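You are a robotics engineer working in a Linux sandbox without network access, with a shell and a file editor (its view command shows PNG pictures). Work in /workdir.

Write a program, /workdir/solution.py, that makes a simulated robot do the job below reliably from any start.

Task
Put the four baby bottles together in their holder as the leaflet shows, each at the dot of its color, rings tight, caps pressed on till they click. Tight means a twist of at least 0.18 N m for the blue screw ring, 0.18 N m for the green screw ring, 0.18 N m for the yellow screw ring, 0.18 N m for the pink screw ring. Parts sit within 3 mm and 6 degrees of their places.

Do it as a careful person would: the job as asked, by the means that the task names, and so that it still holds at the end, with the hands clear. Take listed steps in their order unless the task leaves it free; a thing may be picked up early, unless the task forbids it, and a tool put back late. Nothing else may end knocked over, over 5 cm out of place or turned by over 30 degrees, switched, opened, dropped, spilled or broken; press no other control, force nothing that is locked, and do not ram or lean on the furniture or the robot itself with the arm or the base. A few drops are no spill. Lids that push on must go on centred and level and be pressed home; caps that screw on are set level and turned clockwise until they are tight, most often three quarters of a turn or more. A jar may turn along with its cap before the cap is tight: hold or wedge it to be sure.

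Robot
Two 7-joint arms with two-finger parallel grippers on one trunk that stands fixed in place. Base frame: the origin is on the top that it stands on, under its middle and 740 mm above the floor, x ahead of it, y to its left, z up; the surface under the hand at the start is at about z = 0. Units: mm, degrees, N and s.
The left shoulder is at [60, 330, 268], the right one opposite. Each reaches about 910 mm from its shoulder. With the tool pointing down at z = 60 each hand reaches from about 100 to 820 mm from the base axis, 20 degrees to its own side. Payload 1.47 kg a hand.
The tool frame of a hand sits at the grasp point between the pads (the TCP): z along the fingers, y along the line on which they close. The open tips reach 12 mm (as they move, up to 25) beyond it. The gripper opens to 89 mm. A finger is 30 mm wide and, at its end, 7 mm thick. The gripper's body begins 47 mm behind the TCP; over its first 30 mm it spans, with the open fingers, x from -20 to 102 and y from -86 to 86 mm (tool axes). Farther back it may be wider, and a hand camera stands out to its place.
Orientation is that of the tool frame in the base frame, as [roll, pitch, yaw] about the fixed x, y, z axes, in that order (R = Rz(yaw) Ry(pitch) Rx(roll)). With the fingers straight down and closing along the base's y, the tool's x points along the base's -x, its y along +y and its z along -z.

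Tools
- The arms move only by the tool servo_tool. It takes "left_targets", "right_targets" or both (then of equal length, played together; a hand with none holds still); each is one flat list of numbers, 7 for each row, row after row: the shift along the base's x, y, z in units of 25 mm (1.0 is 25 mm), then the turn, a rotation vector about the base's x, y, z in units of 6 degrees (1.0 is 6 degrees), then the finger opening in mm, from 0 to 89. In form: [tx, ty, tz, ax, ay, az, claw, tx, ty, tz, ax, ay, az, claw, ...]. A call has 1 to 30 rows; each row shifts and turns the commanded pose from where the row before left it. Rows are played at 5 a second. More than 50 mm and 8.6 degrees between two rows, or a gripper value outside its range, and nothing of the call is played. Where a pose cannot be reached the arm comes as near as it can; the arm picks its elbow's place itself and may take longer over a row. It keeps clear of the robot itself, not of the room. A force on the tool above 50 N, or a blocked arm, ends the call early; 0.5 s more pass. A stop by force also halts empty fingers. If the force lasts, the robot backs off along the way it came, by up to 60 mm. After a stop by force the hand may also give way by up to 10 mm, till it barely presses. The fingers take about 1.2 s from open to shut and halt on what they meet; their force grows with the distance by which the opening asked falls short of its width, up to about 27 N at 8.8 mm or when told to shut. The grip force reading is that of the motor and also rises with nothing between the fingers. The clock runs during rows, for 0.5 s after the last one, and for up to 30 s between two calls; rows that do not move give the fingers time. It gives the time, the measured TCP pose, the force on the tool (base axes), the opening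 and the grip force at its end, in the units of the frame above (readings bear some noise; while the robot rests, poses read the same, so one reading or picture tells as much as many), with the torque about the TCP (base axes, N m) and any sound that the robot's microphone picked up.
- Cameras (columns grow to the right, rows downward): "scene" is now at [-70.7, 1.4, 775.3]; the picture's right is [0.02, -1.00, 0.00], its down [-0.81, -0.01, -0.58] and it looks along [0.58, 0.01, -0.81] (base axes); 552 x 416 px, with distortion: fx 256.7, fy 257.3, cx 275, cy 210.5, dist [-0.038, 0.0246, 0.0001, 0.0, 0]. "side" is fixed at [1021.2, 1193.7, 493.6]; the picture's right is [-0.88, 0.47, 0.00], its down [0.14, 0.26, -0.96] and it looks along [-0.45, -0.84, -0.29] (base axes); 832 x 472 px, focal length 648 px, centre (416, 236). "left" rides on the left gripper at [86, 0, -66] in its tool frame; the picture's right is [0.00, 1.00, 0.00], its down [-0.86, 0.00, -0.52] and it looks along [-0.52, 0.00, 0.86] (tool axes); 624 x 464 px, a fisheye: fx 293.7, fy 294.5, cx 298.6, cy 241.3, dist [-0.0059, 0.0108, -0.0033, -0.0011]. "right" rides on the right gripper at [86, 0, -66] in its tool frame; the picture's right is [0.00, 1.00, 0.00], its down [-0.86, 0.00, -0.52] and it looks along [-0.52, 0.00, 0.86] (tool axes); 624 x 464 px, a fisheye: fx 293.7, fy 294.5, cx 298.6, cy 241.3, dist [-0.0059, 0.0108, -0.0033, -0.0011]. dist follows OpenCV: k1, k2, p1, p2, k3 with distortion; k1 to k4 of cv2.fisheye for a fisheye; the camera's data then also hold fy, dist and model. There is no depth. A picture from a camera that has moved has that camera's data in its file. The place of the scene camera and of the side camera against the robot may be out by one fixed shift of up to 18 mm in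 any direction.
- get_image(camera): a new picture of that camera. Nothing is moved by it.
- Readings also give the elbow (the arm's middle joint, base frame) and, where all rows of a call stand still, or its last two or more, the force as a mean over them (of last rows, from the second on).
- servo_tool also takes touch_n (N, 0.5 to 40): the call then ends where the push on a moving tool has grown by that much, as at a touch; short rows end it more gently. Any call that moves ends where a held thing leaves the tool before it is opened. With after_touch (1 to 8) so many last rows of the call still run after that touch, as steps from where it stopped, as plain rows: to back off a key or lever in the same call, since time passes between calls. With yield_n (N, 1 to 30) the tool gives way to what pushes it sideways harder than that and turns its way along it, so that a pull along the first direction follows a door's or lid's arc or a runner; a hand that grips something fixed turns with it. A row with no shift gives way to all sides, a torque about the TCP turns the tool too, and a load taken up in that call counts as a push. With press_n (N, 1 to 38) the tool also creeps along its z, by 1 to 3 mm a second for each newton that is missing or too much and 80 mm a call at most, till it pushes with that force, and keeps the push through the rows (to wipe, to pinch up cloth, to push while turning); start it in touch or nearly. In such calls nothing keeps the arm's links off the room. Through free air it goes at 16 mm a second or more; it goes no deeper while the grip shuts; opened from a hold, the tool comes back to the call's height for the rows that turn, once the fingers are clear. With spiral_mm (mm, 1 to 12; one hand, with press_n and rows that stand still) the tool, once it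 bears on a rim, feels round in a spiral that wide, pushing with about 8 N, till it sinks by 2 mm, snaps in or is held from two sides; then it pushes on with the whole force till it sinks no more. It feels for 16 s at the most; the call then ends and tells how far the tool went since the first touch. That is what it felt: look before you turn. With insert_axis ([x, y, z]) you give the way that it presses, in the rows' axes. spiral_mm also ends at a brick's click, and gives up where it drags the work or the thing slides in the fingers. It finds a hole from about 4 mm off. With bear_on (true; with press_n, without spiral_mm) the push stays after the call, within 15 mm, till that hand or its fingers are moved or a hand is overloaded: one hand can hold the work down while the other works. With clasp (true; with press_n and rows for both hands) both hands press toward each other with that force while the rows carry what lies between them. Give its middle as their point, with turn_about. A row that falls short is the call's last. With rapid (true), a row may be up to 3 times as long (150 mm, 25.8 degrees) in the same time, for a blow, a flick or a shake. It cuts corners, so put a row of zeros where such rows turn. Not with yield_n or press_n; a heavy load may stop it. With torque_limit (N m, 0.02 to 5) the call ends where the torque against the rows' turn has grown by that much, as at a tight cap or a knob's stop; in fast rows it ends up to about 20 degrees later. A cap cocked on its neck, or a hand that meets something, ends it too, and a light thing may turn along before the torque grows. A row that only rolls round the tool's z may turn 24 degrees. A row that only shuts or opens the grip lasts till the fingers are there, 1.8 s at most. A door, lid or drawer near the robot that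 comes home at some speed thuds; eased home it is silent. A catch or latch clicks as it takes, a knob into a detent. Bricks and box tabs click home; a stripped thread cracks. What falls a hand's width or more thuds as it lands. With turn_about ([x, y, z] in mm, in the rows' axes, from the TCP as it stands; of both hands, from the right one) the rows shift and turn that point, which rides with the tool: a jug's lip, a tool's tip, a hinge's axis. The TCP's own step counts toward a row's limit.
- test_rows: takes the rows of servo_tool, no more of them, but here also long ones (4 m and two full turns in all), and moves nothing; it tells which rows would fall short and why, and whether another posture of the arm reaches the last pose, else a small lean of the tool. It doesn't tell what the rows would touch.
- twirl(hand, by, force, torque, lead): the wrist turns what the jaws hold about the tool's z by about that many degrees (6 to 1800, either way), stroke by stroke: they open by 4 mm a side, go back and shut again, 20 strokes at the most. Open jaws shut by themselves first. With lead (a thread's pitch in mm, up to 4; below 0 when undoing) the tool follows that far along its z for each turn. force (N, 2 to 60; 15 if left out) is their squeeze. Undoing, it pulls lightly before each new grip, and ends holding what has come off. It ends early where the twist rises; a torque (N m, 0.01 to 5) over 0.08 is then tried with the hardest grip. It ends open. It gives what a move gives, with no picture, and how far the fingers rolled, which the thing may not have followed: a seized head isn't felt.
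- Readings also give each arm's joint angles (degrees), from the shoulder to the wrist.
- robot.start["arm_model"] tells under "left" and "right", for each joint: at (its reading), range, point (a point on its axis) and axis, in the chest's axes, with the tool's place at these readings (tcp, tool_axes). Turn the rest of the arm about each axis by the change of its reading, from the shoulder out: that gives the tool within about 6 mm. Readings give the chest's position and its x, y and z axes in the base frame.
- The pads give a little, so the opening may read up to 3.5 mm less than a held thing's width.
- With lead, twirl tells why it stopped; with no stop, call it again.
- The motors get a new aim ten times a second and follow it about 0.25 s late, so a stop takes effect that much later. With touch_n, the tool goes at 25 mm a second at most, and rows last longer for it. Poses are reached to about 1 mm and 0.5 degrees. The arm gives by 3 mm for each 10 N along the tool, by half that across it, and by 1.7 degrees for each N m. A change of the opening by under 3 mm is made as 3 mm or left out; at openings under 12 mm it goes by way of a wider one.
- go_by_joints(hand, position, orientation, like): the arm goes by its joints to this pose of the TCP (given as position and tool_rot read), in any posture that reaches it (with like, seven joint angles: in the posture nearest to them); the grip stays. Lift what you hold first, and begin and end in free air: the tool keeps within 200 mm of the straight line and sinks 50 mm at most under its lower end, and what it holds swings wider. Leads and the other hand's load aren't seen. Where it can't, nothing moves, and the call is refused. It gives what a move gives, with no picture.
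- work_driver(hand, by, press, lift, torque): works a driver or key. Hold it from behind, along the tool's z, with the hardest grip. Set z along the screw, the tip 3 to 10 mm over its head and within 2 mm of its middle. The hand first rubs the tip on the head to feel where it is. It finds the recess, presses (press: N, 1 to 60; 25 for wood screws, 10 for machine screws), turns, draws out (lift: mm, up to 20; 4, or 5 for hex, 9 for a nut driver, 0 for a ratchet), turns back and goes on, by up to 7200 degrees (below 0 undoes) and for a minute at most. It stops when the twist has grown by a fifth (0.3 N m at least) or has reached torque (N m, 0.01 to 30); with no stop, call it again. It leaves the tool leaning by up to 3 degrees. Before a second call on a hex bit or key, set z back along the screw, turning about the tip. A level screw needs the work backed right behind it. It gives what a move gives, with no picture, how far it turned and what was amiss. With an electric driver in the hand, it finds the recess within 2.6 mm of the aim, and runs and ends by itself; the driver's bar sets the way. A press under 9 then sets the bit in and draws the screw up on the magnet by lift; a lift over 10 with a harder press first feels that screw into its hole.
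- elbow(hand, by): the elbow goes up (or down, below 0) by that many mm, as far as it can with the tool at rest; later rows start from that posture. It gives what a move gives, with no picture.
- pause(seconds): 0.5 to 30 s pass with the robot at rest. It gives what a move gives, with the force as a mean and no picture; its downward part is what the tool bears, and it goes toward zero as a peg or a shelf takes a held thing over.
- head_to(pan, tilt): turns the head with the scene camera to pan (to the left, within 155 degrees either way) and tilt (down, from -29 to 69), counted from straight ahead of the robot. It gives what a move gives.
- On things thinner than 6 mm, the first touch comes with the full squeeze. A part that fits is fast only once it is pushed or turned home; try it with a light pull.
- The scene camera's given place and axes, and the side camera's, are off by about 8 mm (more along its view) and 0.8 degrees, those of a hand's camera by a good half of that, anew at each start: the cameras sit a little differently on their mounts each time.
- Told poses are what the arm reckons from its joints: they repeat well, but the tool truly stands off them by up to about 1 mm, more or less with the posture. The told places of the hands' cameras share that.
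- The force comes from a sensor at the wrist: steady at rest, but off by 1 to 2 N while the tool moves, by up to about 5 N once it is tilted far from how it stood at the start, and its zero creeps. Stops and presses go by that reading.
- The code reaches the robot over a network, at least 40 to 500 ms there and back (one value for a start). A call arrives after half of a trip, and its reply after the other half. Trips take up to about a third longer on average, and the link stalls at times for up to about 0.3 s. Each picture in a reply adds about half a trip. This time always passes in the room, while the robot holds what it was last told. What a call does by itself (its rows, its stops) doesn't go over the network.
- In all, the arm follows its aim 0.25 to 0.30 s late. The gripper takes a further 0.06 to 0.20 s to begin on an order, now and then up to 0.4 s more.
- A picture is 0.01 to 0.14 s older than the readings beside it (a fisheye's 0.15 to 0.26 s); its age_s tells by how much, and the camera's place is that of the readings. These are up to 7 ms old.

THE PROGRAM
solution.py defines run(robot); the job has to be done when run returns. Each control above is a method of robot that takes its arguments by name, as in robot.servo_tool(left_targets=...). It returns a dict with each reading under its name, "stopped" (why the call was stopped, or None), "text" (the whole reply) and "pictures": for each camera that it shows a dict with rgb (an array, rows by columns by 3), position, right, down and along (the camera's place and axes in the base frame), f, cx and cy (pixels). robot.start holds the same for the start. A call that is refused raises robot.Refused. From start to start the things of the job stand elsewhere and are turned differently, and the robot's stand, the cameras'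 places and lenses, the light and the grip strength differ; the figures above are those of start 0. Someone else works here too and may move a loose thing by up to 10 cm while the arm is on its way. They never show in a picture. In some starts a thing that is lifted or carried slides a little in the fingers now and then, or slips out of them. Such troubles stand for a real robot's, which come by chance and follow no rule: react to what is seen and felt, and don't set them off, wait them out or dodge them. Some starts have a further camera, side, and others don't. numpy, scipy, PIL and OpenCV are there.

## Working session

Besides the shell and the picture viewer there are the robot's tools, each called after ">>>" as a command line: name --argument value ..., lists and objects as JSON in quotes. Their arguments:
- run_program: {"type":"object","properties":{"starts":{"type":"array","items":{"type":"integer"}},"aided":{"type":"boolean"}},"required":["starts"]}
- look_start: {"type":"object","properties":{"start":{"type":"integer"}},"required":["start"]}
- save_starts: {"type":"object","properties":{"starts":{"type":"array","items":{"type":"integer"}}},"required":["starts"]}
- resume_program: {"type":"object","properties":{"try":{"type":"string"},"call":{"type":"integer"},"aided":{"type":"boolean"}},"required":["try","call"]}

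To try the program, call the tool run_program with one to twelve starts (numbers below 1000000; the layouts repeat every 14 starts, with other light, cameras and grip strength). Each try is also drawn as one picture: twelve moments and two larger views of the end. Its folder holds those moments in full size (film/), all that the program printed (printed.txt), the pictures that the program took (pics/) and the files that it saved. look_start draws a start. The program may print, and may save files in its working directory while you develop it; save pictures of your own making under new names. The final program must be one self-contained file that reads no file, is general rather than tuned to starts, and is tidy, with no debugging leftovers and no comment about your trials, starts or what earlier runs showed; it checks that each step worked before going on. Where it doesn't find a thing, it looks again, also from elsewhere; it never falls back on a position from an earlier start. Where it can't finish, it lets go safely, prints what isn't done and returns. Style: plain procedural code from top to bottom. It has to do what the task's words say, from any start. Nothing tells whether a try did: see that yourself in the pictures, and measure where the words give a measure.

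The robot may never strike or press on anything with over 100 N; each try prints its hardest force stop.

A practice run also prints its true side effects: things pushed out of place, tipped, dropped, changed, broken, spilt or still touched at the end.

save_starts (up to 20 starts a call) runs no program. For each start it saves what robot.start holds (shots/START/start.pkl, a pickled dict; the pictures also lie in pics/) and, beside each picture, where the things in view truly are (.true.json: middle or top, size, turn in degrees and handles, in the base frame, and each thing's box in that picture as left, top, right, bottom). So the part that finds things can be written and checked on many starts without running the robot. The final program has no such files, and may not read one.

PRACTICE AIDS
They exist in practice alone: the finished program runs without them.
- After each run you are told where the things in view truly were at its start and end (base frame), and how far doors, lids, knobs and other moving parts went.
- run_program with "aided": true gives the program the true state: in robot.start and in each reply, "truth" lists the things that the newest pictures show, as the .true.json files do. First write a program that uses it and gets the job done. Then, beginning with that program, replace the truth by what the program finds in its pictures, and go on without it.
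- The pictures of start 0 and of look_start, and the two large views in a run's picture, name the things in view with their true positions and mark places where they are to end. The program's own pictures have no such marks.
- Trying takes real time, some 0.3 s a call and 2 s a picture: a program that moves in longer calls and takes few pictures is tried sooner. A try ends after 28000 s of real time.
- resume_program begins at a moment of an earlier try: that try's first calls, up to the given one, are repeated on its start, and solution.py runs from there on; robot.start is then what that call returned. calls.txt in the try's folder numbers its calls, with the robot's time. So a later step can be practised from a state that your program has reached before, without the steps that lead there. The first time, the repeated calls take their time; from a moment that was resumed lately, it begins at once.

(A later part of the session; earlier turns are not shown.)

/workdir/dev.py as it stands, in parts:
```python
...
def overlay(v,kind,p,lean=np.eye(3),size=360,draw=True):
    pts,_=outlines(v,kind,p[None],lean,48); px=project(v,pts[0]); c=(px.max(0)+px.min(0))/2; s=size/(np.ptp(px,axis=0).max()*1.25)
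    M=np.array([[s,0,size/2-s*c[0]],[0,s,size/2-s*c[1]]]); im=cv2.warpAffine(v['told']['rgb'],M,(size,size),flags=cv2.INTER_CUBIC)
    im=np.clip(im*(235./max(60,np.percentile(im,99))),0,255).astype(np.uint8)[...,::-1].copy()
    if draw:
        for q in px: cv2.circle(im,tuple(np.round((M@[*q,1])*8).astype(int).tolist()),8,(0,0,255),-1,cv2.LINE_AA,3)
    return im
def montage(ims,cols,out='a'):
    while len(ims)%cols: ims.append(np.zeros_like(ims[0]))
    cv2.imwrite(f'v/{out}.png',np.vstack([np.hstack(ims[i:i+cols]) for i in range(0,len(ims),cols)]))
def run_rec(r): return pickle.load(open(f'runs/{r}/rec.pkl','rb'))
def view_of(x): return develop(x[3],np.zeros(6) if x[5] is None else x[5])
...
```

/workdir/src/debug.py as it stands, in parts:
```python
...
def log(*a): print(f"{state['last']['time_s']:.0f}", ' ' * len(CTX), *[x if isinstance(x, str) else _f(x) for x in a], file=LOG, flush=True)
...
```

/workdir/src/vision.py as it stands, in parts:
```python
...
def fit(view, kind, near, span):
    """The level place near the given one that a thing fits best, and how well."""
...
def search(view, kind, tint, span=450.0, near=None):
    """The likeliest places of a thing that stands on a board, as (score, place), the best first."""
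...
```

```bash
cd /workdir && cat > /tmp/tr.py <<'E'
import re,glob,sys,numpy as np
for f in sorted(glob.glob(f'runs/{sys.argv[1]}*/log.txt')):
    last=None; out=[]; devs={}
    for l in open(f):
        if '>pick' in l: last=None
        m=re.search(r'^(\d+) +TRUE (\w*) (.*) \[(.*)\] tilt (\S+) exp \[(.*)\]',l)
        if m:
            d=np.array(eval(m[4]))-np.array(eval(m[6])); t=float(m[5]) if m[5]!='None' else -1
            k=m[3].split()[-1]
            if m[2] in('overlook','set_on','swing'): devs.setdefault(k,[]).append(d)
            if (last is None and (np.abs(d).max()>2 or t>2)) or (last is not None and (np.abs(d-last[0]).max()>1.5 or abs(t-last[1])>2)): out.append(f'{m[1]} {m[2]} {m[3]} {d.round(1)} tilt {t}')
            last=d,t
    print('==',f,{k:np.median(v,0).round(1).tolist() for k,v in devs.items()}); print('\n'.join(out[:25]))
E
python3 /tmp/tr.py 030
```

```text
== runs/030_start102/log.txt {'bottle': [0.5, -0.0, 0.1], 'tube': [-1.6, -0.2, 0.1], 'nipple': [1.3, -0.0, -0.4], 'ring': [0.8, -0.0, 0.1], 'cap': [0.8, -0.2, 0.3]}
75 set_on blue baby bottle [ 0.6 -0.4  3.1] tilt 0.0
385 fingers rubber nipple [ 1.2 -1.1  4.8] tilt 0.0
412 fingers rubber nipple [ 0.6 -0.1  4.7] tilt 0.0
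440 fingers rubber nipple [ 0.7 -1.   4.5] tilt 0.0
467 fingers rubber nipple [ 0.6 -1.8  5.1] tilt 0.0
837 sink green screw ring [ 0.9 84.5 10.5] tilt 0.0
839 sink green screw ring [ 0.4 84.2  7.7] tilt 0.0
1056 sink blue bottle cap [-0.9 83.1  5.9] tilt 0.0
1068 sink blue bottle cap [-0.3 83.6  1.1] tilt 0.0
== runs/030_start142/log.txt {'bottle': [0.9, 0.1, -0.2], 'tube': [-0.6, 0.4, -0.4], 'nipple': [0.9, 0.3, 0.2]}
169 sink bottle holder [  6.7 -42.   46.6] tilt 0.0
170 sink bottle holder [  6.4 -43.1  37.3] tilt 0.0
1157 fingers rubber nipple [-0.3  1.9  4.2] tilt 0.0
1198 fingers rubber nipple [-0.2  1.7  4.1] tilt 0.0
== runs/030_start145/log.txt {'bottle': [0.4, 0.7, 0.0]}

== runs/030_start147/log.txt {'bottle': [1.5, -0.2, 0.2], 'tube': [0.2, -0.6, 0.0], 'nipple': [1.8, 0.1, 0.1], 'ring': [0.5, 0.3, -1.9], 'cap': [1.4, 0.2, -0.2]}
148 pick green baby bottle [ 2.1 -0.2 -0.1] tilt 0.0
434 fingers rubber nipple [0.7 0.7 4.8] tilt 0.0
465 fingers rubber nipple [ 0.5 -0.1  3.9] tilt 0.0
512 fingers rubber nipple [ 0.6 -0.1  4.6] tilt 0.0
544 fingers rubber nipple [ 0.1 -1.1  3.9] tilt 0.0
809 swing green screw ring [ 0.4  0.3 -3.4] tilt 0.0
939 sink green screw ring [-0.3 85.5 10.5] tilt 0.0
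940 sink green screw ring [ 0.4 85.1  7.2] tilt 0.0
1161 sink blue bottle cap [ 1.  86.7  4.5] tilt 0.0
1163 sink blue bottle cap [ 0.  86.   0.2] tilt 0.0
== runs/030_start150/log.txt {'bottle': [0.5, 0.1, 4.3], 'tube': [-0.8, -0.1, -0.2], 'nipple': [1.5, 0.4, 0.2], 'ring': [0.4, 0.6, -3.0], 'cap': [0.6, 1.0, 0.3]}
135 pick green baby bottle [ 0.1 -0.2  4.4] tilt 0.0
227 swing yellow baby bottle [1.3 0.4 6.4] tilt 0.0
263 sink yellow baby bottle [ 0.8  0.1 50.4] tilt 0.0
527 fingers rubber nipple [-0.3  2.4  3.5] tilt 0.0
556 fingers rubber nipple [0.9 0.8 3.8] tilt 0.0
584 fingers rubber nipple [1.1 0.7 2.3] tilt 5.0
603 pick rubber nipple [2.3 1.1 0.2] tilt 0.0
614 fingers rubber nipple [0.8 1.8 4.5] tilt 0.0
636 swing blue screw ring [-0.2  0.3 -5.7] tilt 0.0
978 sink green screw ring [-1.8 86.   9.8] tilt 0.0
979 sink green screw ring [-1.5 86.2  7.3] tilt 0.0
1181 sink blue bottle cap [ 0.2 87.   4.9] tilt 0.0
1183 sink blue bottle cap [ 0.7 86.9  1.5] tilt 0.0
== runs/030_start151/log.txt {'bottle': [1.2, 0.0, -0.4], 'tube': [-0.4, -0.2, 0.0], 'nipple': [1.3, 0.8, 0.1], 'ring': [-0.6, 0.8, 0.2], 'cap': [0.5, 1.0, -0.5]}
422 fingers rubber nipple [0.2 0.8 4.1] tilt 0.0
442 pick rubber nipple [ 2.2  0.7 -0.5] tilt 0.0
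453 fingers rubber nipple [ 0.  -0.7  4.3] tilt 0.0
471 pick rubber nipple [2.3 1.4 0. ] tilt 0.0
483 fingers rubber nipple [-0.  -0.1  3.8] tilt 0.0
502 pick rubber nipple [2.5 0.9 0. ] tilt 0.0
514 fingers rubber nipple [0.1 0.1 5.1] tilt 0.0
912 sink green screw ring [ 1.9 84.8 10.3] tilt 0.0
913 sink green screw ring [ 1.7 85.1  7.3] tilt 0.0
1137 sink blue bottle cap [ 0.5 85.7  5.4] tilt 0.0
1139 sink blue bottle cap [ 0.8 85.5  0.2] tilt 0.0
== runs/030_start152/log.txt {'bottle': [0.7, -0.1, -0.1], 'tube': [-0.6, 0.4, -0.2], 'nipple': [2.0, 0.2, -0.1], 'ring': [-0.0, 0.3, -0.3], 'cap': [1.4, 0.8, 0.3]}
443 pick rubber nipple [2.4 0.5 0. ] tilt 0.0
456 fingers rubber nipple [ 1.2 -0.8  5.1] tilt 0.0
476 pick rubber nipple [ 2.7  0.1 -0.2] tilt 0.0
489 fingers rubber nipple [ 1.3 -0.4  4. ] tilt 0.0
509 pick rubber nipple [ 2.1 -0.1 -0.2] tilt 0.0
522 fingers rubber nipple [1.8 0.3 5. ] tilt 0.0
543 pick rubber nipple [ 2.7  0.  -0.3] tilt 0.0
556 fingers rubber nipple [ 1.3 -0.3  4. ] tilt 0.0
969 sink green screw ring [ 3.6 84.7 11.4] tilt 0.0
970 sink green screw ring [ 2.6 84.8  7.9] tilt 0.0
1210 sink blue bottle cap [ 1.7 84.9  4.9] tilt 0.0
1212 sink blue bottle cap [ 1.3 85.1  0.5] tilt 0.0
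== runs/030_start153/log.txt {'bottle': [0.9, 0.0, -0.1], 'tube': [-1.2, -0.1, 0.3], 'nipple': [1.6, -0.3, 0.2], 'ring': [1.1, -0.2, 0.0], 'cap': [1.8, 0.0, -0.5]}
163 swing green baby bottle [1.4 0.3 3.7] tilt 0.0
351 pick vent tube [-2.5 -0.4  0.2] tilt 0.0
482 fingers rubber nipple [ 1.2 -2.   5.1] tilt 0.0
516 fingers rubber nipple [ 0.4 -0.4  4.7] tilt 0.0
551 fingers rubber nipple [ 1.1 -0.8  4. ] tilt 0.0
588 fingers rubber nipple [ 0.7 -0.3  5. ] tilt 0.0
1028 sink green screw ring [ 0.1 86.1 10.5] tilt 0.0
1029 sink green screw ring [ 0.  86.3  7.4] tilt 0.0
1276 sink blue bottle cap [ 0.2 84.3  5.5] tilt 0.0
1278 sink blue bottle cap [ 0.1 84.2  3.3] tilt 0.0
== runs/030_start158/log.txt {'bottle': [1.4, -0.2, -0.2], 'tube': [-0.2, -0.2, -0.1], 'nipple': [2.4, 0.0, 0.3], 'ring': [1.0, 0.0, 0.3], 'cap': [1.3, -0.3, -0.5]}
407 pick rubber nipple [ 2.5 -0.7  0. ] tilt 0.0
419 fingers rubber nipple [ 1.6 -0.1  4.4] tilt 0.0
439 pick rubber nipple [2.6 0.1 0.1] tilt 0.0
450 fingers rubber nipple [ 1.6 -0.8  4.6] tilt 0.0
468 pick rubber nipple [2.8 0.2 0.1] tilt 0.0
480 fingers rubber nipple [ 0.9 -0.6  4.1] tilt 0.0
509 fingers rubber nipple [ 1.1 -1.   3.8] tilt 0.0
921 sink green screw ring [ 2.6 84.9 10.4] tilt 0.0
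922 sink green screw ring [ 2.6 85.7  7.8] tilt 0.0
1148 sink blue bottle cap [ 2.  84.2  4.6] tilt 0.0
1150 sink blue bottle cap [ 1.4 83.5  0. ] tilt 0.0
== runs/030_start160/log.txt {'bottle': [1.2, -0.2, -0.1], 'tube': [-0.3, -0.6, -0.1], 'nipple': [1.6, -0.4, -0.2], 'ring': [0.3, -0.6, -0.1], 'cap': [1.5, -0.4, 0.6]}
340 fingers vent tube [ 1.5 -0.5 -0.4] tilt 0.0
387 fingers rubber nipple [ 0.6 -0.6  4.1] tilt 0.0
415 fingers rubber nipple [-0.2 -1.7  4.5] tilt 0.0
444 fingers rubber nipple [ 0.3 -1.3  4.8] tilt 0.0
473 fingers rubber nipple [ 0.7 -2.   5. ] tilt 0.0
854 sink green screw ring [ 0.6 84.7 11.7] tilt 0.0
855 sink green screw ring [-0.5 84.5  7.2] tilt 0.0
966 fingers blue bottle cap [ 0.  -1.7  3.8] tilt 0.0
1060 sink blue bottle cap [ 2.2 83.   5. ] tilt 0.0
1062 sink blue bottle cap [ 1.4 83.6  0.7] tilt 0.0
```

```bash
cd /workdir && awk '$1>=128 && $1<=300' runs/030_start142/log.txt | cut -c1-230
```

```text
128     look 20 right [382.5,116.2,199.4]
128    <fit ({..} bottle [412.6,112.8,10.0] 3.00) ([413.2,113.2,10.0] 1.45)
128    <fit ({..} well [412.6,112.8,10.0] 3.00) ([412.2,113.0,10.0] 0.86)
128   <fasten True
128  >mount (bottle green)
128   >hover (right bottle green [373.6,-356.9,10.0] 0.00)
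134    look 21 right [354.1,-356.8,175.0]
134    <fit_height ({..} bottle [373.4,-356.7,10.0] (0.00 10.00)) ([373.4,-356.7,10.0] 1.54)
137    look 22 right [373.5,-356.4,140.4]
137    <fit ({..} bottle [373.4,-356.7,10.0] 3.00) ([373.2,-356.7,10.0] 1.66)
137   <hover [373.2,-356.7,10.0]
137   >pick (right bottle [373.2,-356.7,10.0])
141     .sink [373.7,-356.6,80.1] [179.7,0.1,-0.8] F [-0.4,0.1,0.1] Mz 0.01 g 72.40 0.00  
143     .fingers [373.9,-356.6,80.4] [179.6,0.0,-0.8] F [-0.1,0.2,0.3] Mz 0.01 g 53.20 25.10  
145    .pick [373.7,-356.1,165.2] [179.9,0.2,-0.8] F [-0.3,0.0,0.0] Mz 0.01 g 0.00 1.70 stopped in row 5 (right hand): the held thing left the tool 
145    !pick the bottle slipped out
145   !trouble the bottle slipped out
146   >hover (right bottle green [373.6,-356.9,10.0] 0.00)
148    look 23 right [353.9,-356.2,175.0]
148    <fit_height ({..} bottle [375.0,-356.1,10.0] (0.00 10.00)) ([375.0,-356.1,10.0] 1.57)
151    look 24 right [374.3,-355.9,139.9]
151    <fit ({..} bottle [375.0,-356.1,10.0] 3.00) ([374.8,-356.3,10.0] 1.61)
151   <hover [374.8,-356.3,10.0]
151   >pick (right bottle [374.8,-356.3,10.0])
155     .sink [374.6,-356.2,79.7] [-179.6,-0.3,-0.8] F [-0.3,0.0,-0.2] Mz 0.01 g 72.40 0.00  
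157     .fingers [374.7,-356.2,79.9] [-179.5,-0.3,-0.9] F [-0.1,0.0,0.0] Mz 0.02 g 52.80 25.90  
159    TRUE pick green baby bottle [0.7,0.6,20.2] tilt 1 exp [-0.3,0.0,19.9]
159   >set_on (green)
162      TRUE swing green baby bottle [0.6,0.2,19.6] tilt 1 exp [-0.3,0.0,19.9]
162     TRUE overlook green baby bottle [0.6,0.2,19.6] tilt 1 exp [-0.3,0.0,19.9]
162     look 25 right [363.4,-51.8,200.6]
162    <fit ({..} well [392.6,-56.4,10.0] 3.00) ([392.4,-56.2,10.0] 1.87)
162    held bottle [-0.3,0.0,69.9] ([-0.7,-0.4,70.1] -0.25 0.86 0.84) 
165    .set_on [393.6,-56.9,200.9] [179.9,0.0,-6.5] F [0.0,0.1,-0.3] Mz 0.01 g 0.00 13.90 stopped in row 3 (right hand): the held thing left the tool heard: thud
169     TRUE sink bottle holder [6.4,-42.0,66.5] tilt 0 exp [-0.3,0.0,19.9]
169     .sink [392.8,-55.9,82.6] [179.9,0.0,-6.6] F [-0.2,0.1,0.1] Mz 0.01 g 0.00 21.10  
170     TRUE sink bottle holder [6.1,-43.1,57.2] tilt 0 exp [-0.3,0.0,19.9]
170     .sink [393.1,-57.0,73.3] [179.9,0.0,-6.5] F [-0.1,0.0,-0.1] Mz 0.00 g 0.00 20.90  
172     TRUE fingers bottle holder [6.2,-42.2,57.6] tilt 0 exp [-0.3,0.0,19.9]
172     .fingers [393.0,-56.5,73.4] [-179.7,0.0,-6.6] F [-0.3,0.4,-0.1] Mz 0.01 g 67.10 0.00  
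175   >fasten (right bottle green)
176     look 26 right [362.4,-52.5,199.8]
176    <fit ({..} bottle [392.6,-56.3,10.0] 3.00) ([391.4,-55.9,10.0] 0.12)
176    <fit ({..} well [392.6,-56.3,10.0] 3.00) ([392.6,-56.3,10.0] 1.96)
176   <fasten False
181   >hover (left bottle green [479.9,238.7,10.0] 0.00)
184    look 27 left [459.7,238.7,174.2]
184   >hover (left bottle green [408.1,437.3,10.0] 0.00)
187    look 28 left [387.5,437.5,175.2]
190   look 29 left [456.4,274.3,319.7]
190   >hover (left bottle green [479.8,239.2,10.0] 0.00)
193    look 30 left [459.8,239.1,175.7]
193   >hover (left bottle green [407.2,437.0,10.0] 0.00)
196    look 31 left [387.3,437.5,174.6]
201   look 32 right [434.4,-396.4,319.7]
206   look 33 right [501.0,-95.3,320.3]
215   look 34 left [493.2,79.9,320.1]
215   >hover (left bottle green [488.7,191.2,10.0] 0.00)
219    look 35 left [468.6,192.3,175.6]
219   >hover (left bottle green [413.1,401.7,10.0] 0.00)
222    look 36 left [392.8,401.3,174.3]
222   !trouble the bottle was not found
227   look 37 left [456.5,274.9,319.9]
227   >hover (left bottle green [479.9,239.4,10.0] 40.00)
232    look 38 left [464.0,226.3,174.7]
232   >hover (left bottle green [408.0,437.8,10.0] 40.00)
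234    look 39 left [392.4,425.5,175.0]
240   look 40 right [434.4,-396.1,320.9]
244   look 41 right [501.6,-94.6,319.3]
254   look 42 left [492.5,79.6,319.9]
254   >hover (left bottle green [488.5,191.0,10.0] 40.00)
259    look 43 left [474.2,179.3,175.1]
259   >hover (left bottle green [412.6,402.2,10.0] 40.00)
263    look 44 left [396.6,388.3,175.2]
270   look 45 right [299.8,-89.9,320.5]
280   look 46 left [300.2,89.7,319.4]
280   >hover (left bottle green [441.0,193.6,10.0] 40.00)
285    look 47 left [425.7,180.4,175.1]
291   look 48 right [364.2,-520.1,313.8]
294    .swing [364.2,-517.8,313.5] [171.0,6.0,4.7] F [-1.7,-1.3,0.1] Mz 0.02 g 88.00 0.00 nd): the force on the tool passed its limit at 58 N (the readings are from after the stop) 
294   !trouble the right hand did not get to [ 417. -460.  320.]: stopped in row 2 (right hand): the force on the tool passed its limit at 58 N (the readings are from after the stop); the commanded pose is now the measured one
```

View /workdir/runs/030_start142/film.png

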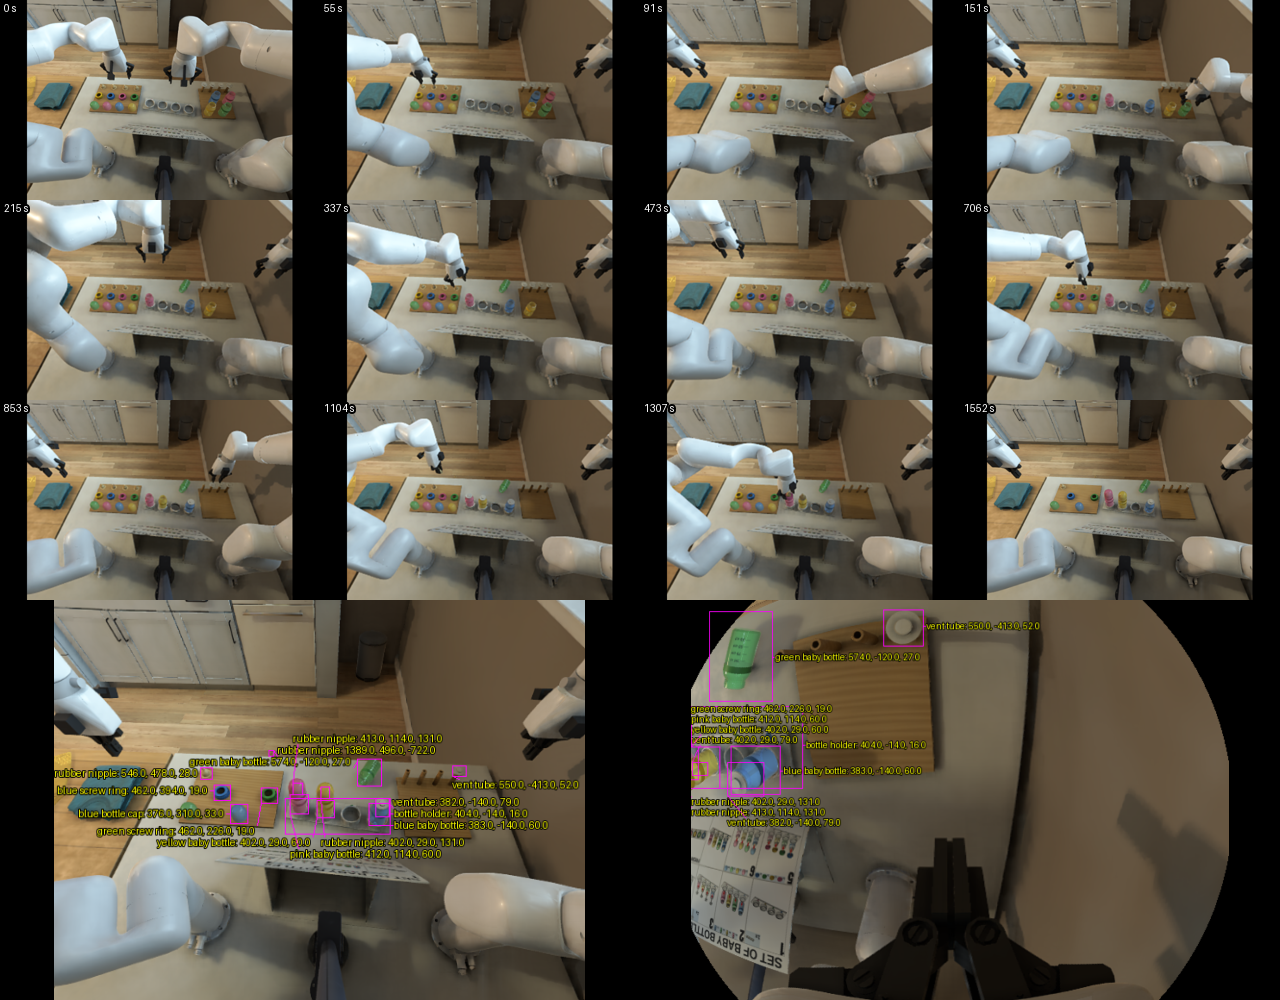

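```bash
cd /workdir && awk '$1>=985 && $1<=1100' runs/030_start142/log.txt | grep -v TRUE | cut -c1-420 | head -40; echo; grep -h "passed its limit\|blocked" runs/030*/log.txt | grep -v '!' | cut -c1-200
```

```text
990   >hover (left nipple blue [545.1,226.9,10.0] 0.00)
994    look 118 left [524.4,226.4,104.6]
994    <fit_height ({..} nipple [545.1,227.6,10.0] (0.00 10.00)) ([545.1,227.6,10.0] 1.80)
997    look 119 left [545.4,228.4,81.5]
997    <fit ({..} nipple [545.1,227.6,10.0] 3.00) ([544.9,227.6,10.0] 1.54)
997   <hover [544.9,227.6,10.0]
997   >pick (left nipple [544.9,227.6,10.0])
1000     .sink [544.7,227.4,39.2] [-179.9,0.1,0.1] F [0.0,-0.4,-0.4] Mz 0.03 g 44.00 0.20  
1002     .fingers [544.7,227.4,39.4] [-179.9,0.0,0.1] F [0.1,-0.5,0.1] Mz 0.03 g 19.60 3.20  
1005   >set_on (blue)
1008      .swing [363.3,-126.2,200.2] [179.6,0.1,-6.6] F [0.2,-0.8,-0.9] Mz 0.02 g 19.60 3.90  left hand out of reach, approached as far as the arm can: row 13 (row 13: joint 1 at its end (1 is at the shoulder); short by 13.0 mm and 0.0 degrees)[175.4, -54.0, -92.3, 97.4, -54.3, 83.4, 83.5]
1008    !set_on the left hand did not get to [ 354. -134.  200.]: out of reach
1008   !trouble the left hand did not get to [ 354. -134.  200.]: out of reach
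1009   >set_on (blue)
1010      .swing [366.6,-124.6,200.6] [179.8,-0.4,-6.1] F [0.4,-0.9,-0.4] Mz 0.03 g 19.60 3.60  left hand out of reach, approached as far as the arm can: row 2 (row 2: joint 1 at its end (1 is at the shoulder); short by 15.0 mm and 0.0 degrees)[175.2, -53.6, -92.4, 97.5, -54.4, 83.3, 83.7]
1010    !set_on the left hand did not get to [ 354. -134.  200.]: out of reach
1010   !trouble the left hand did not get to [ 354. -134.  200.]: out of reach
1011   >set_on (blue)
1013      .swing [367.0,-124.4,201.8] [179.7,0.1,-5.6] F [0.3,-0.5,-1.0] Mz 0.02 g 19.60 3.70  left hand out of reach, approached as far as the arm can: row 2 (row 2: joint 1 at its end (1 is at the shoulder); short by 16.0 mm and 1.0 degrees)[175.2, -53.7, -92.4, 97.1, -54.0, 83.6, 83.9]
1013    !set_on the left hand did not get to [ 354. -134.  200.]: out of reach
1013   !trouble the left hand did not get to [ 354. -134.  200.]: out of reach
1014   >put_back ()
1025     .sink [544.4,227.3,45.3] [-180.0,-0.1,-0.2] F [0.0,-0.4,-0.5] Mz 0.02 g 19.60 3.30  
1027     .sink [544.6,227.4,39.2] [-179.9,-0.1,0.3] F [0.2,-0.6,-0.1] Mz 0.03 g 19.60 3.90 stopped in row 6 (left hand): the force on the tool changed by as much as was asked 
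1028     .fingers [544.6,227.4,39.2] [-179.9,-0.1,0.3] F [0.0,-0.6,-0.6] Mz 0.03 g 33.20 0.00  
1031    look 120 left [544.1,227.0,200.2]
1031   >hover (left nipple blue [544.9,229.3,10.0] 40.00)
1046    look 121 left [530.5,216.4,104.5]
1046    <fit_height ({..} nipple [544.7,228.6,10.0] (0.00 10.00)) ([544.7,228.6,10.0] 1.54)
1049    look 122 left [544.2,229.2,82.2]
1049    <fit ({..} nipple [544.7,228.6,10.0] 3.00) ([544.3,228.4,10.0] 1.30)
1049   <hover [544.3,228.4,10.0]
1049   >pick (left nipple [544.3,228.4,10.0])
1052     .sink [544.1,228.0,39.0] [-179.8,-0.2,40.2] F [-0.1,-0.3,-0.5] Mz 0.03 g 44.40 0.00  
1055     .fingers [544.0,228.0,39.1] [-179.8,-0.2,40.1] F [0.0,-0.4,-0.2] Mz 0.02 g 19.10 3.70  
1057   >set_on (blue)
1061      .swing [366.8,-123.9,200.5] [180.0,0.2,-4.9] F [0.2,-0.3,-0.6] Mz 0.02 g 19.10 3.90  left hand out of reach, approached as far as the arm can: row 13 (row 13: joint 1 at its end (1 is at the shoulder); short by 16.0 mm and 2.0 degrees)[175.4, -55.0, -91.7, 96.8, -55.1, 84.8, 85.1]
1061    !set_on the left hand did not get to [ 354. -134.  200.]: out of reach
1061   !trouble the left hand did not get to [ 354. -134.  200.]: out of reach
1062   >set_on (blue)

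294    .swing [364.2,-517.8,313.5] [171.0,6.0,4.7] F [-1.7,-1.3,0.1] Mz 0.02 g 88.00 0.00 nd): the force on the tool passed its limit at 58 N (the readings are from after the stop) 
369    .swing [365.5,-518.6,314.0] [170.9,6.2,4.5] F [-0.6,-0.7,0.1] Mz 0.02 g 88.00 0.10 nd): the force on the tool passed its limit at 51 N (the readings are from after the stop) 
464    .swing [375.8,-506.7,315.6] [175.3,3.3,3.4] F [-0.3,0.4,0.5] Mz 0.02 g 88.00 0.10 nd): the force on the tool passed its limit at 50 N (the readings are from after the stop) 
568    .swing [369.2,-513.8,314.4] [173.2,5.4,4.2] F [-0.7,-0.6,0.3] Mz 0.01 g 88.00 0.10 nd): the force on the tool passed its limit at 51 N (the readings are from after the stop) 
685    .swing [392.1,-495.2,320.4] [179.7,0.0,-0.1] F [0.0,0.2,0.4] Mz 0.00 g 88.00 0.20 nd): the force on the tool passed its limit at 50 N (the readings are from after the stop) 
1049      .stroke [355.6,21.2,136.3] [179.8,1.1,-51.8] F [0.1,0.9,2.1] Mz 0.00 g 46.00 27.20 nd): the force on the tool passed its limit at 53 N (the readings are from after the stop) 
1049     <stroke (stopped in row 13 (left hand): the force on the tool passed its limit at 53 N (the readings are from after the stop); the commanded pose is now the me 0.60)
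1065      .stroke [355.9,21.1,135.6] [180.0,1.3,-46.7] F [0.8,1.7,1.9] Mz 0.04 g 46.40 27.00 nd): the force on the tool passed its limit at 51 N (the readings are from after the stop) 
1065     <stroke (stopped in row 12 (left hand): the force on the tool passed its limit at 51 N (the readings are from after the stop); the commanded pose is now the me 0.40)
1340    .swing [366.4,-516.5,313.7] [171.8,6.0,3.7] F [0.6,-0.3,-0.7] Mz -0.02 g 87.60 0.10 nd): the force on the tool passed its limit at 55 N (the readings are from after the stop) 
1419    .swing [375.6,-508.4,315.4] [174.8,4.0,3.5] F [1.1,0.7,0.4] Mz -0.02 g 87.60 0.10 nd): the force on the tool passed its limit at 50 N (the readings are from after the stop) 
1496    .swing [367.3,-515.9,314.5] [171.6,5.9,4.6] F [0.5,2.3,1.0] Mz 0.03 g 87.60 0.00 nd): the force on the tool passed its limit at 54 N (the readings are from after the stop) 
1584    .swing [376.8,-506.8,317.1] [175.0,3.4,3.1] F [0.8,0.0,-0.3] Mz -0.04 g 87.60 0.00 nd): the force on the tool passed its limit at 50 N (the readings are from after the stop) 
1667    .swing [373.8,-509.7,315.6] [174.4,3.5,3.4] F [0.4,-0.2,1.0] Mz -0.03 g 87.60 0.00 nd): the force on the tool passed its limit at 50 N (the readings are from after the stop) 
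1761    .swing [373.3,-510.5,316.2] [174.0,4.7,3.6] F [-0.1,-0.5,0.9] Mz -0.03 g 87.60 0.10 nd): the force on the tool passed its limit at 52 N (the readings are from after the stop) 
1858    .swing [372.0,-510.9,315.1] [173.4,4.5,4.0] F [1.5,0.4,-0.1] Mz -0.05 g 87.60 0.10 nd): the force on the tool passed its limit at 52 N (the readings are from after the stop) 
642      .stroke [426.9,-257.1,134.4] [-179.9,0.3,9.7] F [-0.5,-0.3,1.3] Mz 0.00 g 47.10 27.40 nd): the force on the tool passed its limit at 50 N (the readings are from after the stop) 
642     <stroke (stopped in row 13 (right hand): the force on the tool passed its limit at 50 N (the readings are from after the stop); the commanded pose is now the m 0.50)
597      .stroke [387.6,-232.7,134.7] [-179.9,0.4,10.2] F [0.0,0.1,1.3] Mz -0.01 g 47.20 23.50 nd): the force on the tool passed its limit at 56 N (the readings are from after the stop) 
597     <stroke (stopped in row 13 (right hand): the force on the tool passed its limit at 56 N (the readings are from after the stop); the commanded pose is now the m 0.60)
```

View /workdir/runs/030_start152/film.png

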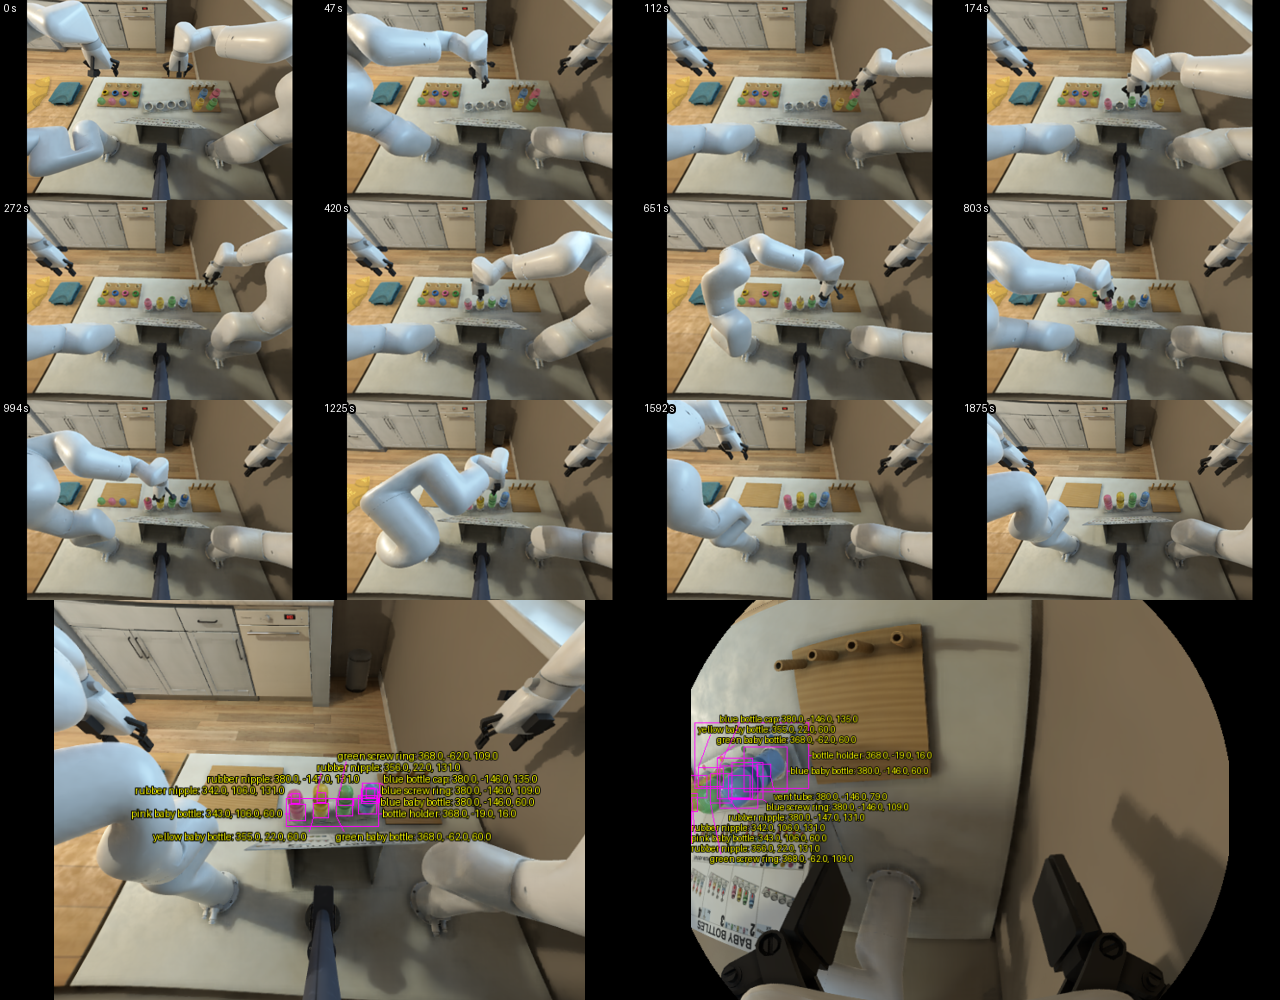

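```bash
cd /workdir && f() { awk -v a=$2 -v b=$3 '$1>=a && $1<=b' runs/030_start$1/log.txt | grep -v TRUE | grep -v "\.roll\|\.fingers" | sed 's/stopped in row//; s/the commanded pose.*//' | cut -c1-190; echo; }; f 160 585 622; f 152 1036 1090;  f 152 1225 1262
```

```text
589     >stroke (right [386.5,-233.0,136.5] 96.55 -63.45 40.00 0.10)
591       .press [386.9,-233.0,135.6] [-179.9,0.2,96.4] F [0.1,0.1,18.7] Mz -0.01 g 47.20 23.30  
593       .press [387.1,-232.8,135.3] [-179.9,0.1,96.3] F [-1.2,-0.7,38.7] Mz 0.00 g 47.20 23.40  
597      .stroke [387.6,-232.7,134.7] [-179.9,0.4,10.2] F [0.0,0.1,1.3] Mz -0.01 g 47.20 23.50 nd): the force on the tool passed its limit at 56 N (the readings are from after the stop) 
597     <stroke ( 13 (right hand): the force on the tool passed its limit at 56 N (the readings are from after the stop); 
602     >stroke (right [386.5,-233.0,135.9] 96.55 -63.45 40.00 0.10)
604       .press [387.3,-232.7,134.8] [-179.9,0.0,96.5] F [-0.2,0.3,18.4] Mz -0.02 g 46.80 23.70  
606       .press [387.5,-232.7,134.6] [-179.8,-0.1,96.6] F [-1.8,-0.2,38.9] Mz -0.02 g 46.80 24.10  
607      .stroke [387.6,-232.6,134.7] [-179.8,0.2,90.2] F [-0.6,-0.1,1.0] Mz -0.01 g 46.50 24.20  3 (right hand): the torque grew by the amount asked 
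607     <stroke ( 3 (right hand): the torque grew by the amount asked; 
610   <fasten True
610  >mount (ring pink)
614   >hover (left ring pink [474.2,206.4,10.0] 0.00)
618    look 63 left [454.0,206.8,99.5]
618    <fit_height ({..} ring [461.8,208.8,10.0] (0.00 10.00)) ([461.8,208.8,10.0] 1.60)
621    look 64 left [461.7,208.7,59.6]
621    <fit ({..} ring [461.8,208.8,10.0] 3.00) ([462.2,209.0,10.0] 1.52)
621   <hover [462.2,209.0,10.0]
621   >pick (left ring [462.2,209.0,10.0])

1040     >stroke (left [353.4,21.4,138.3] 33.56 -126.44 40.00 0.20)
1042       .press [354.0,21.1,137.1] [-179.9,0.1,33.6] F [1.2,1.3,23.6] Mz 0.03 g 46.00 26.60  
1044       .press [354.2,20.9,136.9] [-179.7,0.2,33.3] F [-0.1,3.8,46.1] Mz 0.00 g 46.00 26.70  
1046       .press [354.0,21.0,136.9] [-179.8,0.2,33.4] F [3.0,1.9,38.7] Mz 0.03 g 46.00 26.70  
1049      .stroke [355.6,21.2,136.3] [179.8,1.1,-51.8] F [0.1,0.9,2.1] Mz 0.00 g 46.00 27.20 nd): the force on the tool passed its limit at 53 N (the readings are from after the stop) 
1049     <stroke ( 13 (left hand): the force on the tool passed its limit at 53 N (the readings are from after the stop); 
1056     >stroke (left [353.4,21.4,137.7] 33.56 -126.44 40.00 0.20)
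1058       .press [354.0,21.2,136.2] [-179.9,0.2,33.7] F [1.3,1.7,23.2] Mz 0.00 g 46.40 27.40  
1060       .press [354.1,21.1,136.0] [-179.7,0.4,33.5] F [0.3,3.4,43.6] Mz -0.02 g 46.40 27.10  
1062       .press [354.0,21.2,136.0] [-179.8,0.4,33.5] F [2.0,2.3,38.8] Mz 0.02 g 46.40 26.60  
1065      .stroke [355.9,21.1,135.6] [180.0,1.3,-46.7] F [0.8,1.7,1.9] Mz 0.04 g 46.40 27.00 nd): the force on the tool passed its limit at 51 N (the readings are from after the stop) 
1065     <stroke ( 12 (left hand): the force on the tool passed its limit at 51 N (the readings are from after the stop); 
1072     >stroke (left [353.4,21.4,137.3] 33.56 -126.44 40.00 0.20)
1074       .press [353.8,21.4,137.1] [-179.8,0.2,33.9] F [0.9,1.9,25.4] Mz 0.00 g 47.20 26.80  
1076       .press [353.9,21.2,136.8] [-179.7,0.3,33.5] F [0.6,1.6,42.7] Mz 0.03 g 47.20 27.40  
1078       .press [353.8,21.2,136.8] [-179.8,0.3,33.5] F [1.9,0.7,40.3] Mz 0.02 g 47.20 27.90  
1081      .stroke [355.1,22.3,134.5] [180.0,1.1,-38.0] F [0.7,1.3,2.4] Mz 0.03 g 47.20 27.70  11 (left hand): the torque grew by the amount asked 
1081     <stroke ( 11 (left hand): the torque grew by the amount asked; 
1084   <fasten True
1084  >mount (cap blue)
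1084   >hover (left cap blue [374.7,310.0,10.0] 0.00)
1088    look 78 left [354.4,310.5,114.9]
1088    <fit_height ({..} cap [373.3,310.0,10.0] (0.00 10.00)) ([373.3,310.0,10.0] 1.41)

1225      .sink [367.7,-62.6,183.0] [-179.8,0.0,8.1] F [0.8,0.5,0.4] Mz 0.01 g 0.00 20.50  7 (left hand): the force on the tool changed by as much as was asked 
1228      .press [368.0,-62.4,181.5] [-179.9,0.4,8.2] F [-0.4,0.0,24.4] Mz 0.00 g 0.00 21.80  heard: snap
1230      .press [367.8,-62.4,181.4] [-179.9,0.4,7.9] F [0.4,-0.4,41.3] Mz 0.03 g 0.00 21.70  
1232      .ease [367.5,-62.0,183.0] [179.9,0.1,7.9] F [1.0,0.3,0.0] Mz 0.00 g 0.00 20.40  
1233   <fasten True
1233  >mount (cap yellow)
1233   >hover (left cap yellow [374.3,225.7,10.0] 0.00)
1237    look 90 left [355.5,219.3,115.7]
1237    <fit_height ({..} cap [374.5,225.7,10.0] (0.00 10.00)) ([369.4,225.2,0.0] 1.21)
1240    look 91 left [369.4,225.3,76.4]
1240    <fit ({..} cap [369.4,225.2,0.0] 3.00) ([370.8,224.4,0.0] 0.94)
1240   <hover [370.8,224.4,0.0]
1240   >pick (left cap [370.8,224.4,0.0])
1244     .sink [371.7,224.8,32.6] [179.6,-0.1,17.5] F [0.8,0.5,-0.2] Mz 0.00 g 69.60 0.10  
1248   >set_on (yellow)
1251     look 92 left [322.9,18.3,204.0]
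1251    <fit ({..} ring [353.7,21.9,99.0] 3.00) ([354.7,21.7,99.0] 1.16)
1251    <fit ({..} nipple [353.7,21.9,113.0] 3.00) ([354.3,21.7,113.0] 0.99)
1251    held cap [-0.8,-0.0,32.8] ([0.4,0.3,26.6] -4.01 0.90 0.72) 
1258     .sink [355.8,22.0,149.7] [180.0,0.2,7.7] F [1.2,-0.1,0.1] Mz 0.00 g 53.20 17.00  
1261     .sink [356.4,21.8,140.4] [180.0,-0.2,8.2] F [-0.2,0.9,3.8] Mz 0.00 g 53.20 17.30  
```

```bash
cd /workdir && awk '$1>=1261 && $1<=1290' runs/030_start152/log.txt | cut -c1-170 | head -14; cat > /tmp/v.py <<'E'
from dev import *
R=run_rec('030_start152')
v=view_of(R[90]); ims=[]
for z,p in ((10,[374.5,225.7,10]),(0,[369.4,225.2,0])):
    q,s=fit(v,'cap',np.array(p,float),3); print(q,s); ims.append(overlay(v,'cap',q))
v=view_of(R[91]); q,s=fit(v,'cap',np.array([375,225.7,10.]),3); print(q,s); ims.append(overlay(v,'cap',q))
v=view_of(R[93])
for z in (112,116,120):
    q,s=fit(v,'cap',np.array([354.7,21.7,z]),4); print(q,s,fit(v,'ring',np.array([354.7,21.7,99]),3)); ims.append(overlay(v,'cap',q,draw=z!=116))
montage(ims,3)
E
PYTHONPATH=. python3 /tmp/v.py
```

```text
1261     .sink [356.4,21.8,140.4] [180.0,-0.2,8.2] F [-0.2,0.9,3.8] Mz 0.00 g 53.20 17.30  
1262     .fingers [356.2,21.9,140.4] [-179.9,-0.3,8.2] F [0.5,0.6,-0.4] Mz 0.00 g 64.30 0.00  
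1264   >fasten (left cap yellow)
1266     look 93 left [324.5,17.8,199.8]
1266    <fit ({..} cap [354.0,21.8,113.0] 3.00) ([356.0,20.0,113.0] 0.35)
1266    <fit ({..} ring [354.0,21.8,99.0] 3.00) ([355.2,22.6,99.0] 0.77)
1266   <fasten False
1266   >hover (left cap yellow [464.8,467.3,10.0] 0.00)
1271    look 94 left [445.1,466.5,114.5]
1275   look 95 left [455.5,274.6,320.3]
1281   look 96 right [433.8,-395.7,320.0]
1285   look 97 right [501.6,-95.5,320.3]
1290   >hover (left cap yellow [274.6,84.8,10.0] 0.00)Traceback (most recent call last):
  File "/tmp/v.py", line 1, in <module>
    from dev import *
  File "/workdir/dev.py", line 1, in <module>
    from data import *
  File "/workdir/data.py", line 1, in <module>
    import pickle, json, glob, os, numpy as np, cv2
ModuleNotFoundError: No module named 'cv2'
```

View /workdir/v/a.png

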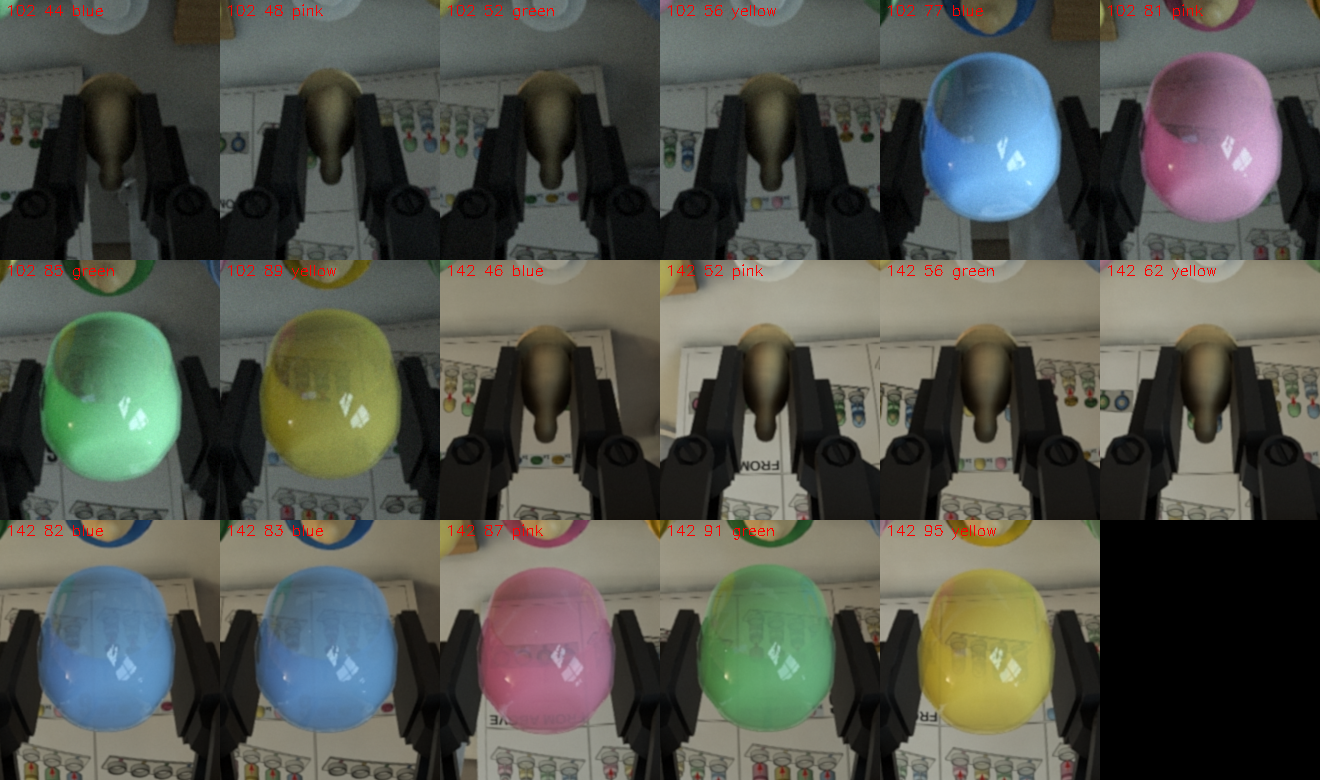

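```bash
cd /workdir && cat > py <<'E'
#!/bin/bash
cd /workdir; PYTHONPATH=/workdir:$PYTHONPATH python3 "$@"
E
chmod +x py; ./py /tmp/v.py
```

```text
[374.5 225.7  10. ] 1.1958999022897066
[369.4 225.2   0. ] 1.2091784438326691
[374.  225.9  10. ] 1.495709428987834
[359.1  24.9 112. ] 0.47592311338969734 (array([355.1,  22.5,  99. ]), np.float64(0.7709607522113955))
[359.5  24.7 116. ] 0.3828853051067822 (array([355.1,  22.5,  99. ]), np.float64(0.7709607522113955))
[357.3  20.1 120. ] 0.33495948010719756 (array([355.1,  22.5,  99. ]), np.float64(0.7709607522113955))
```

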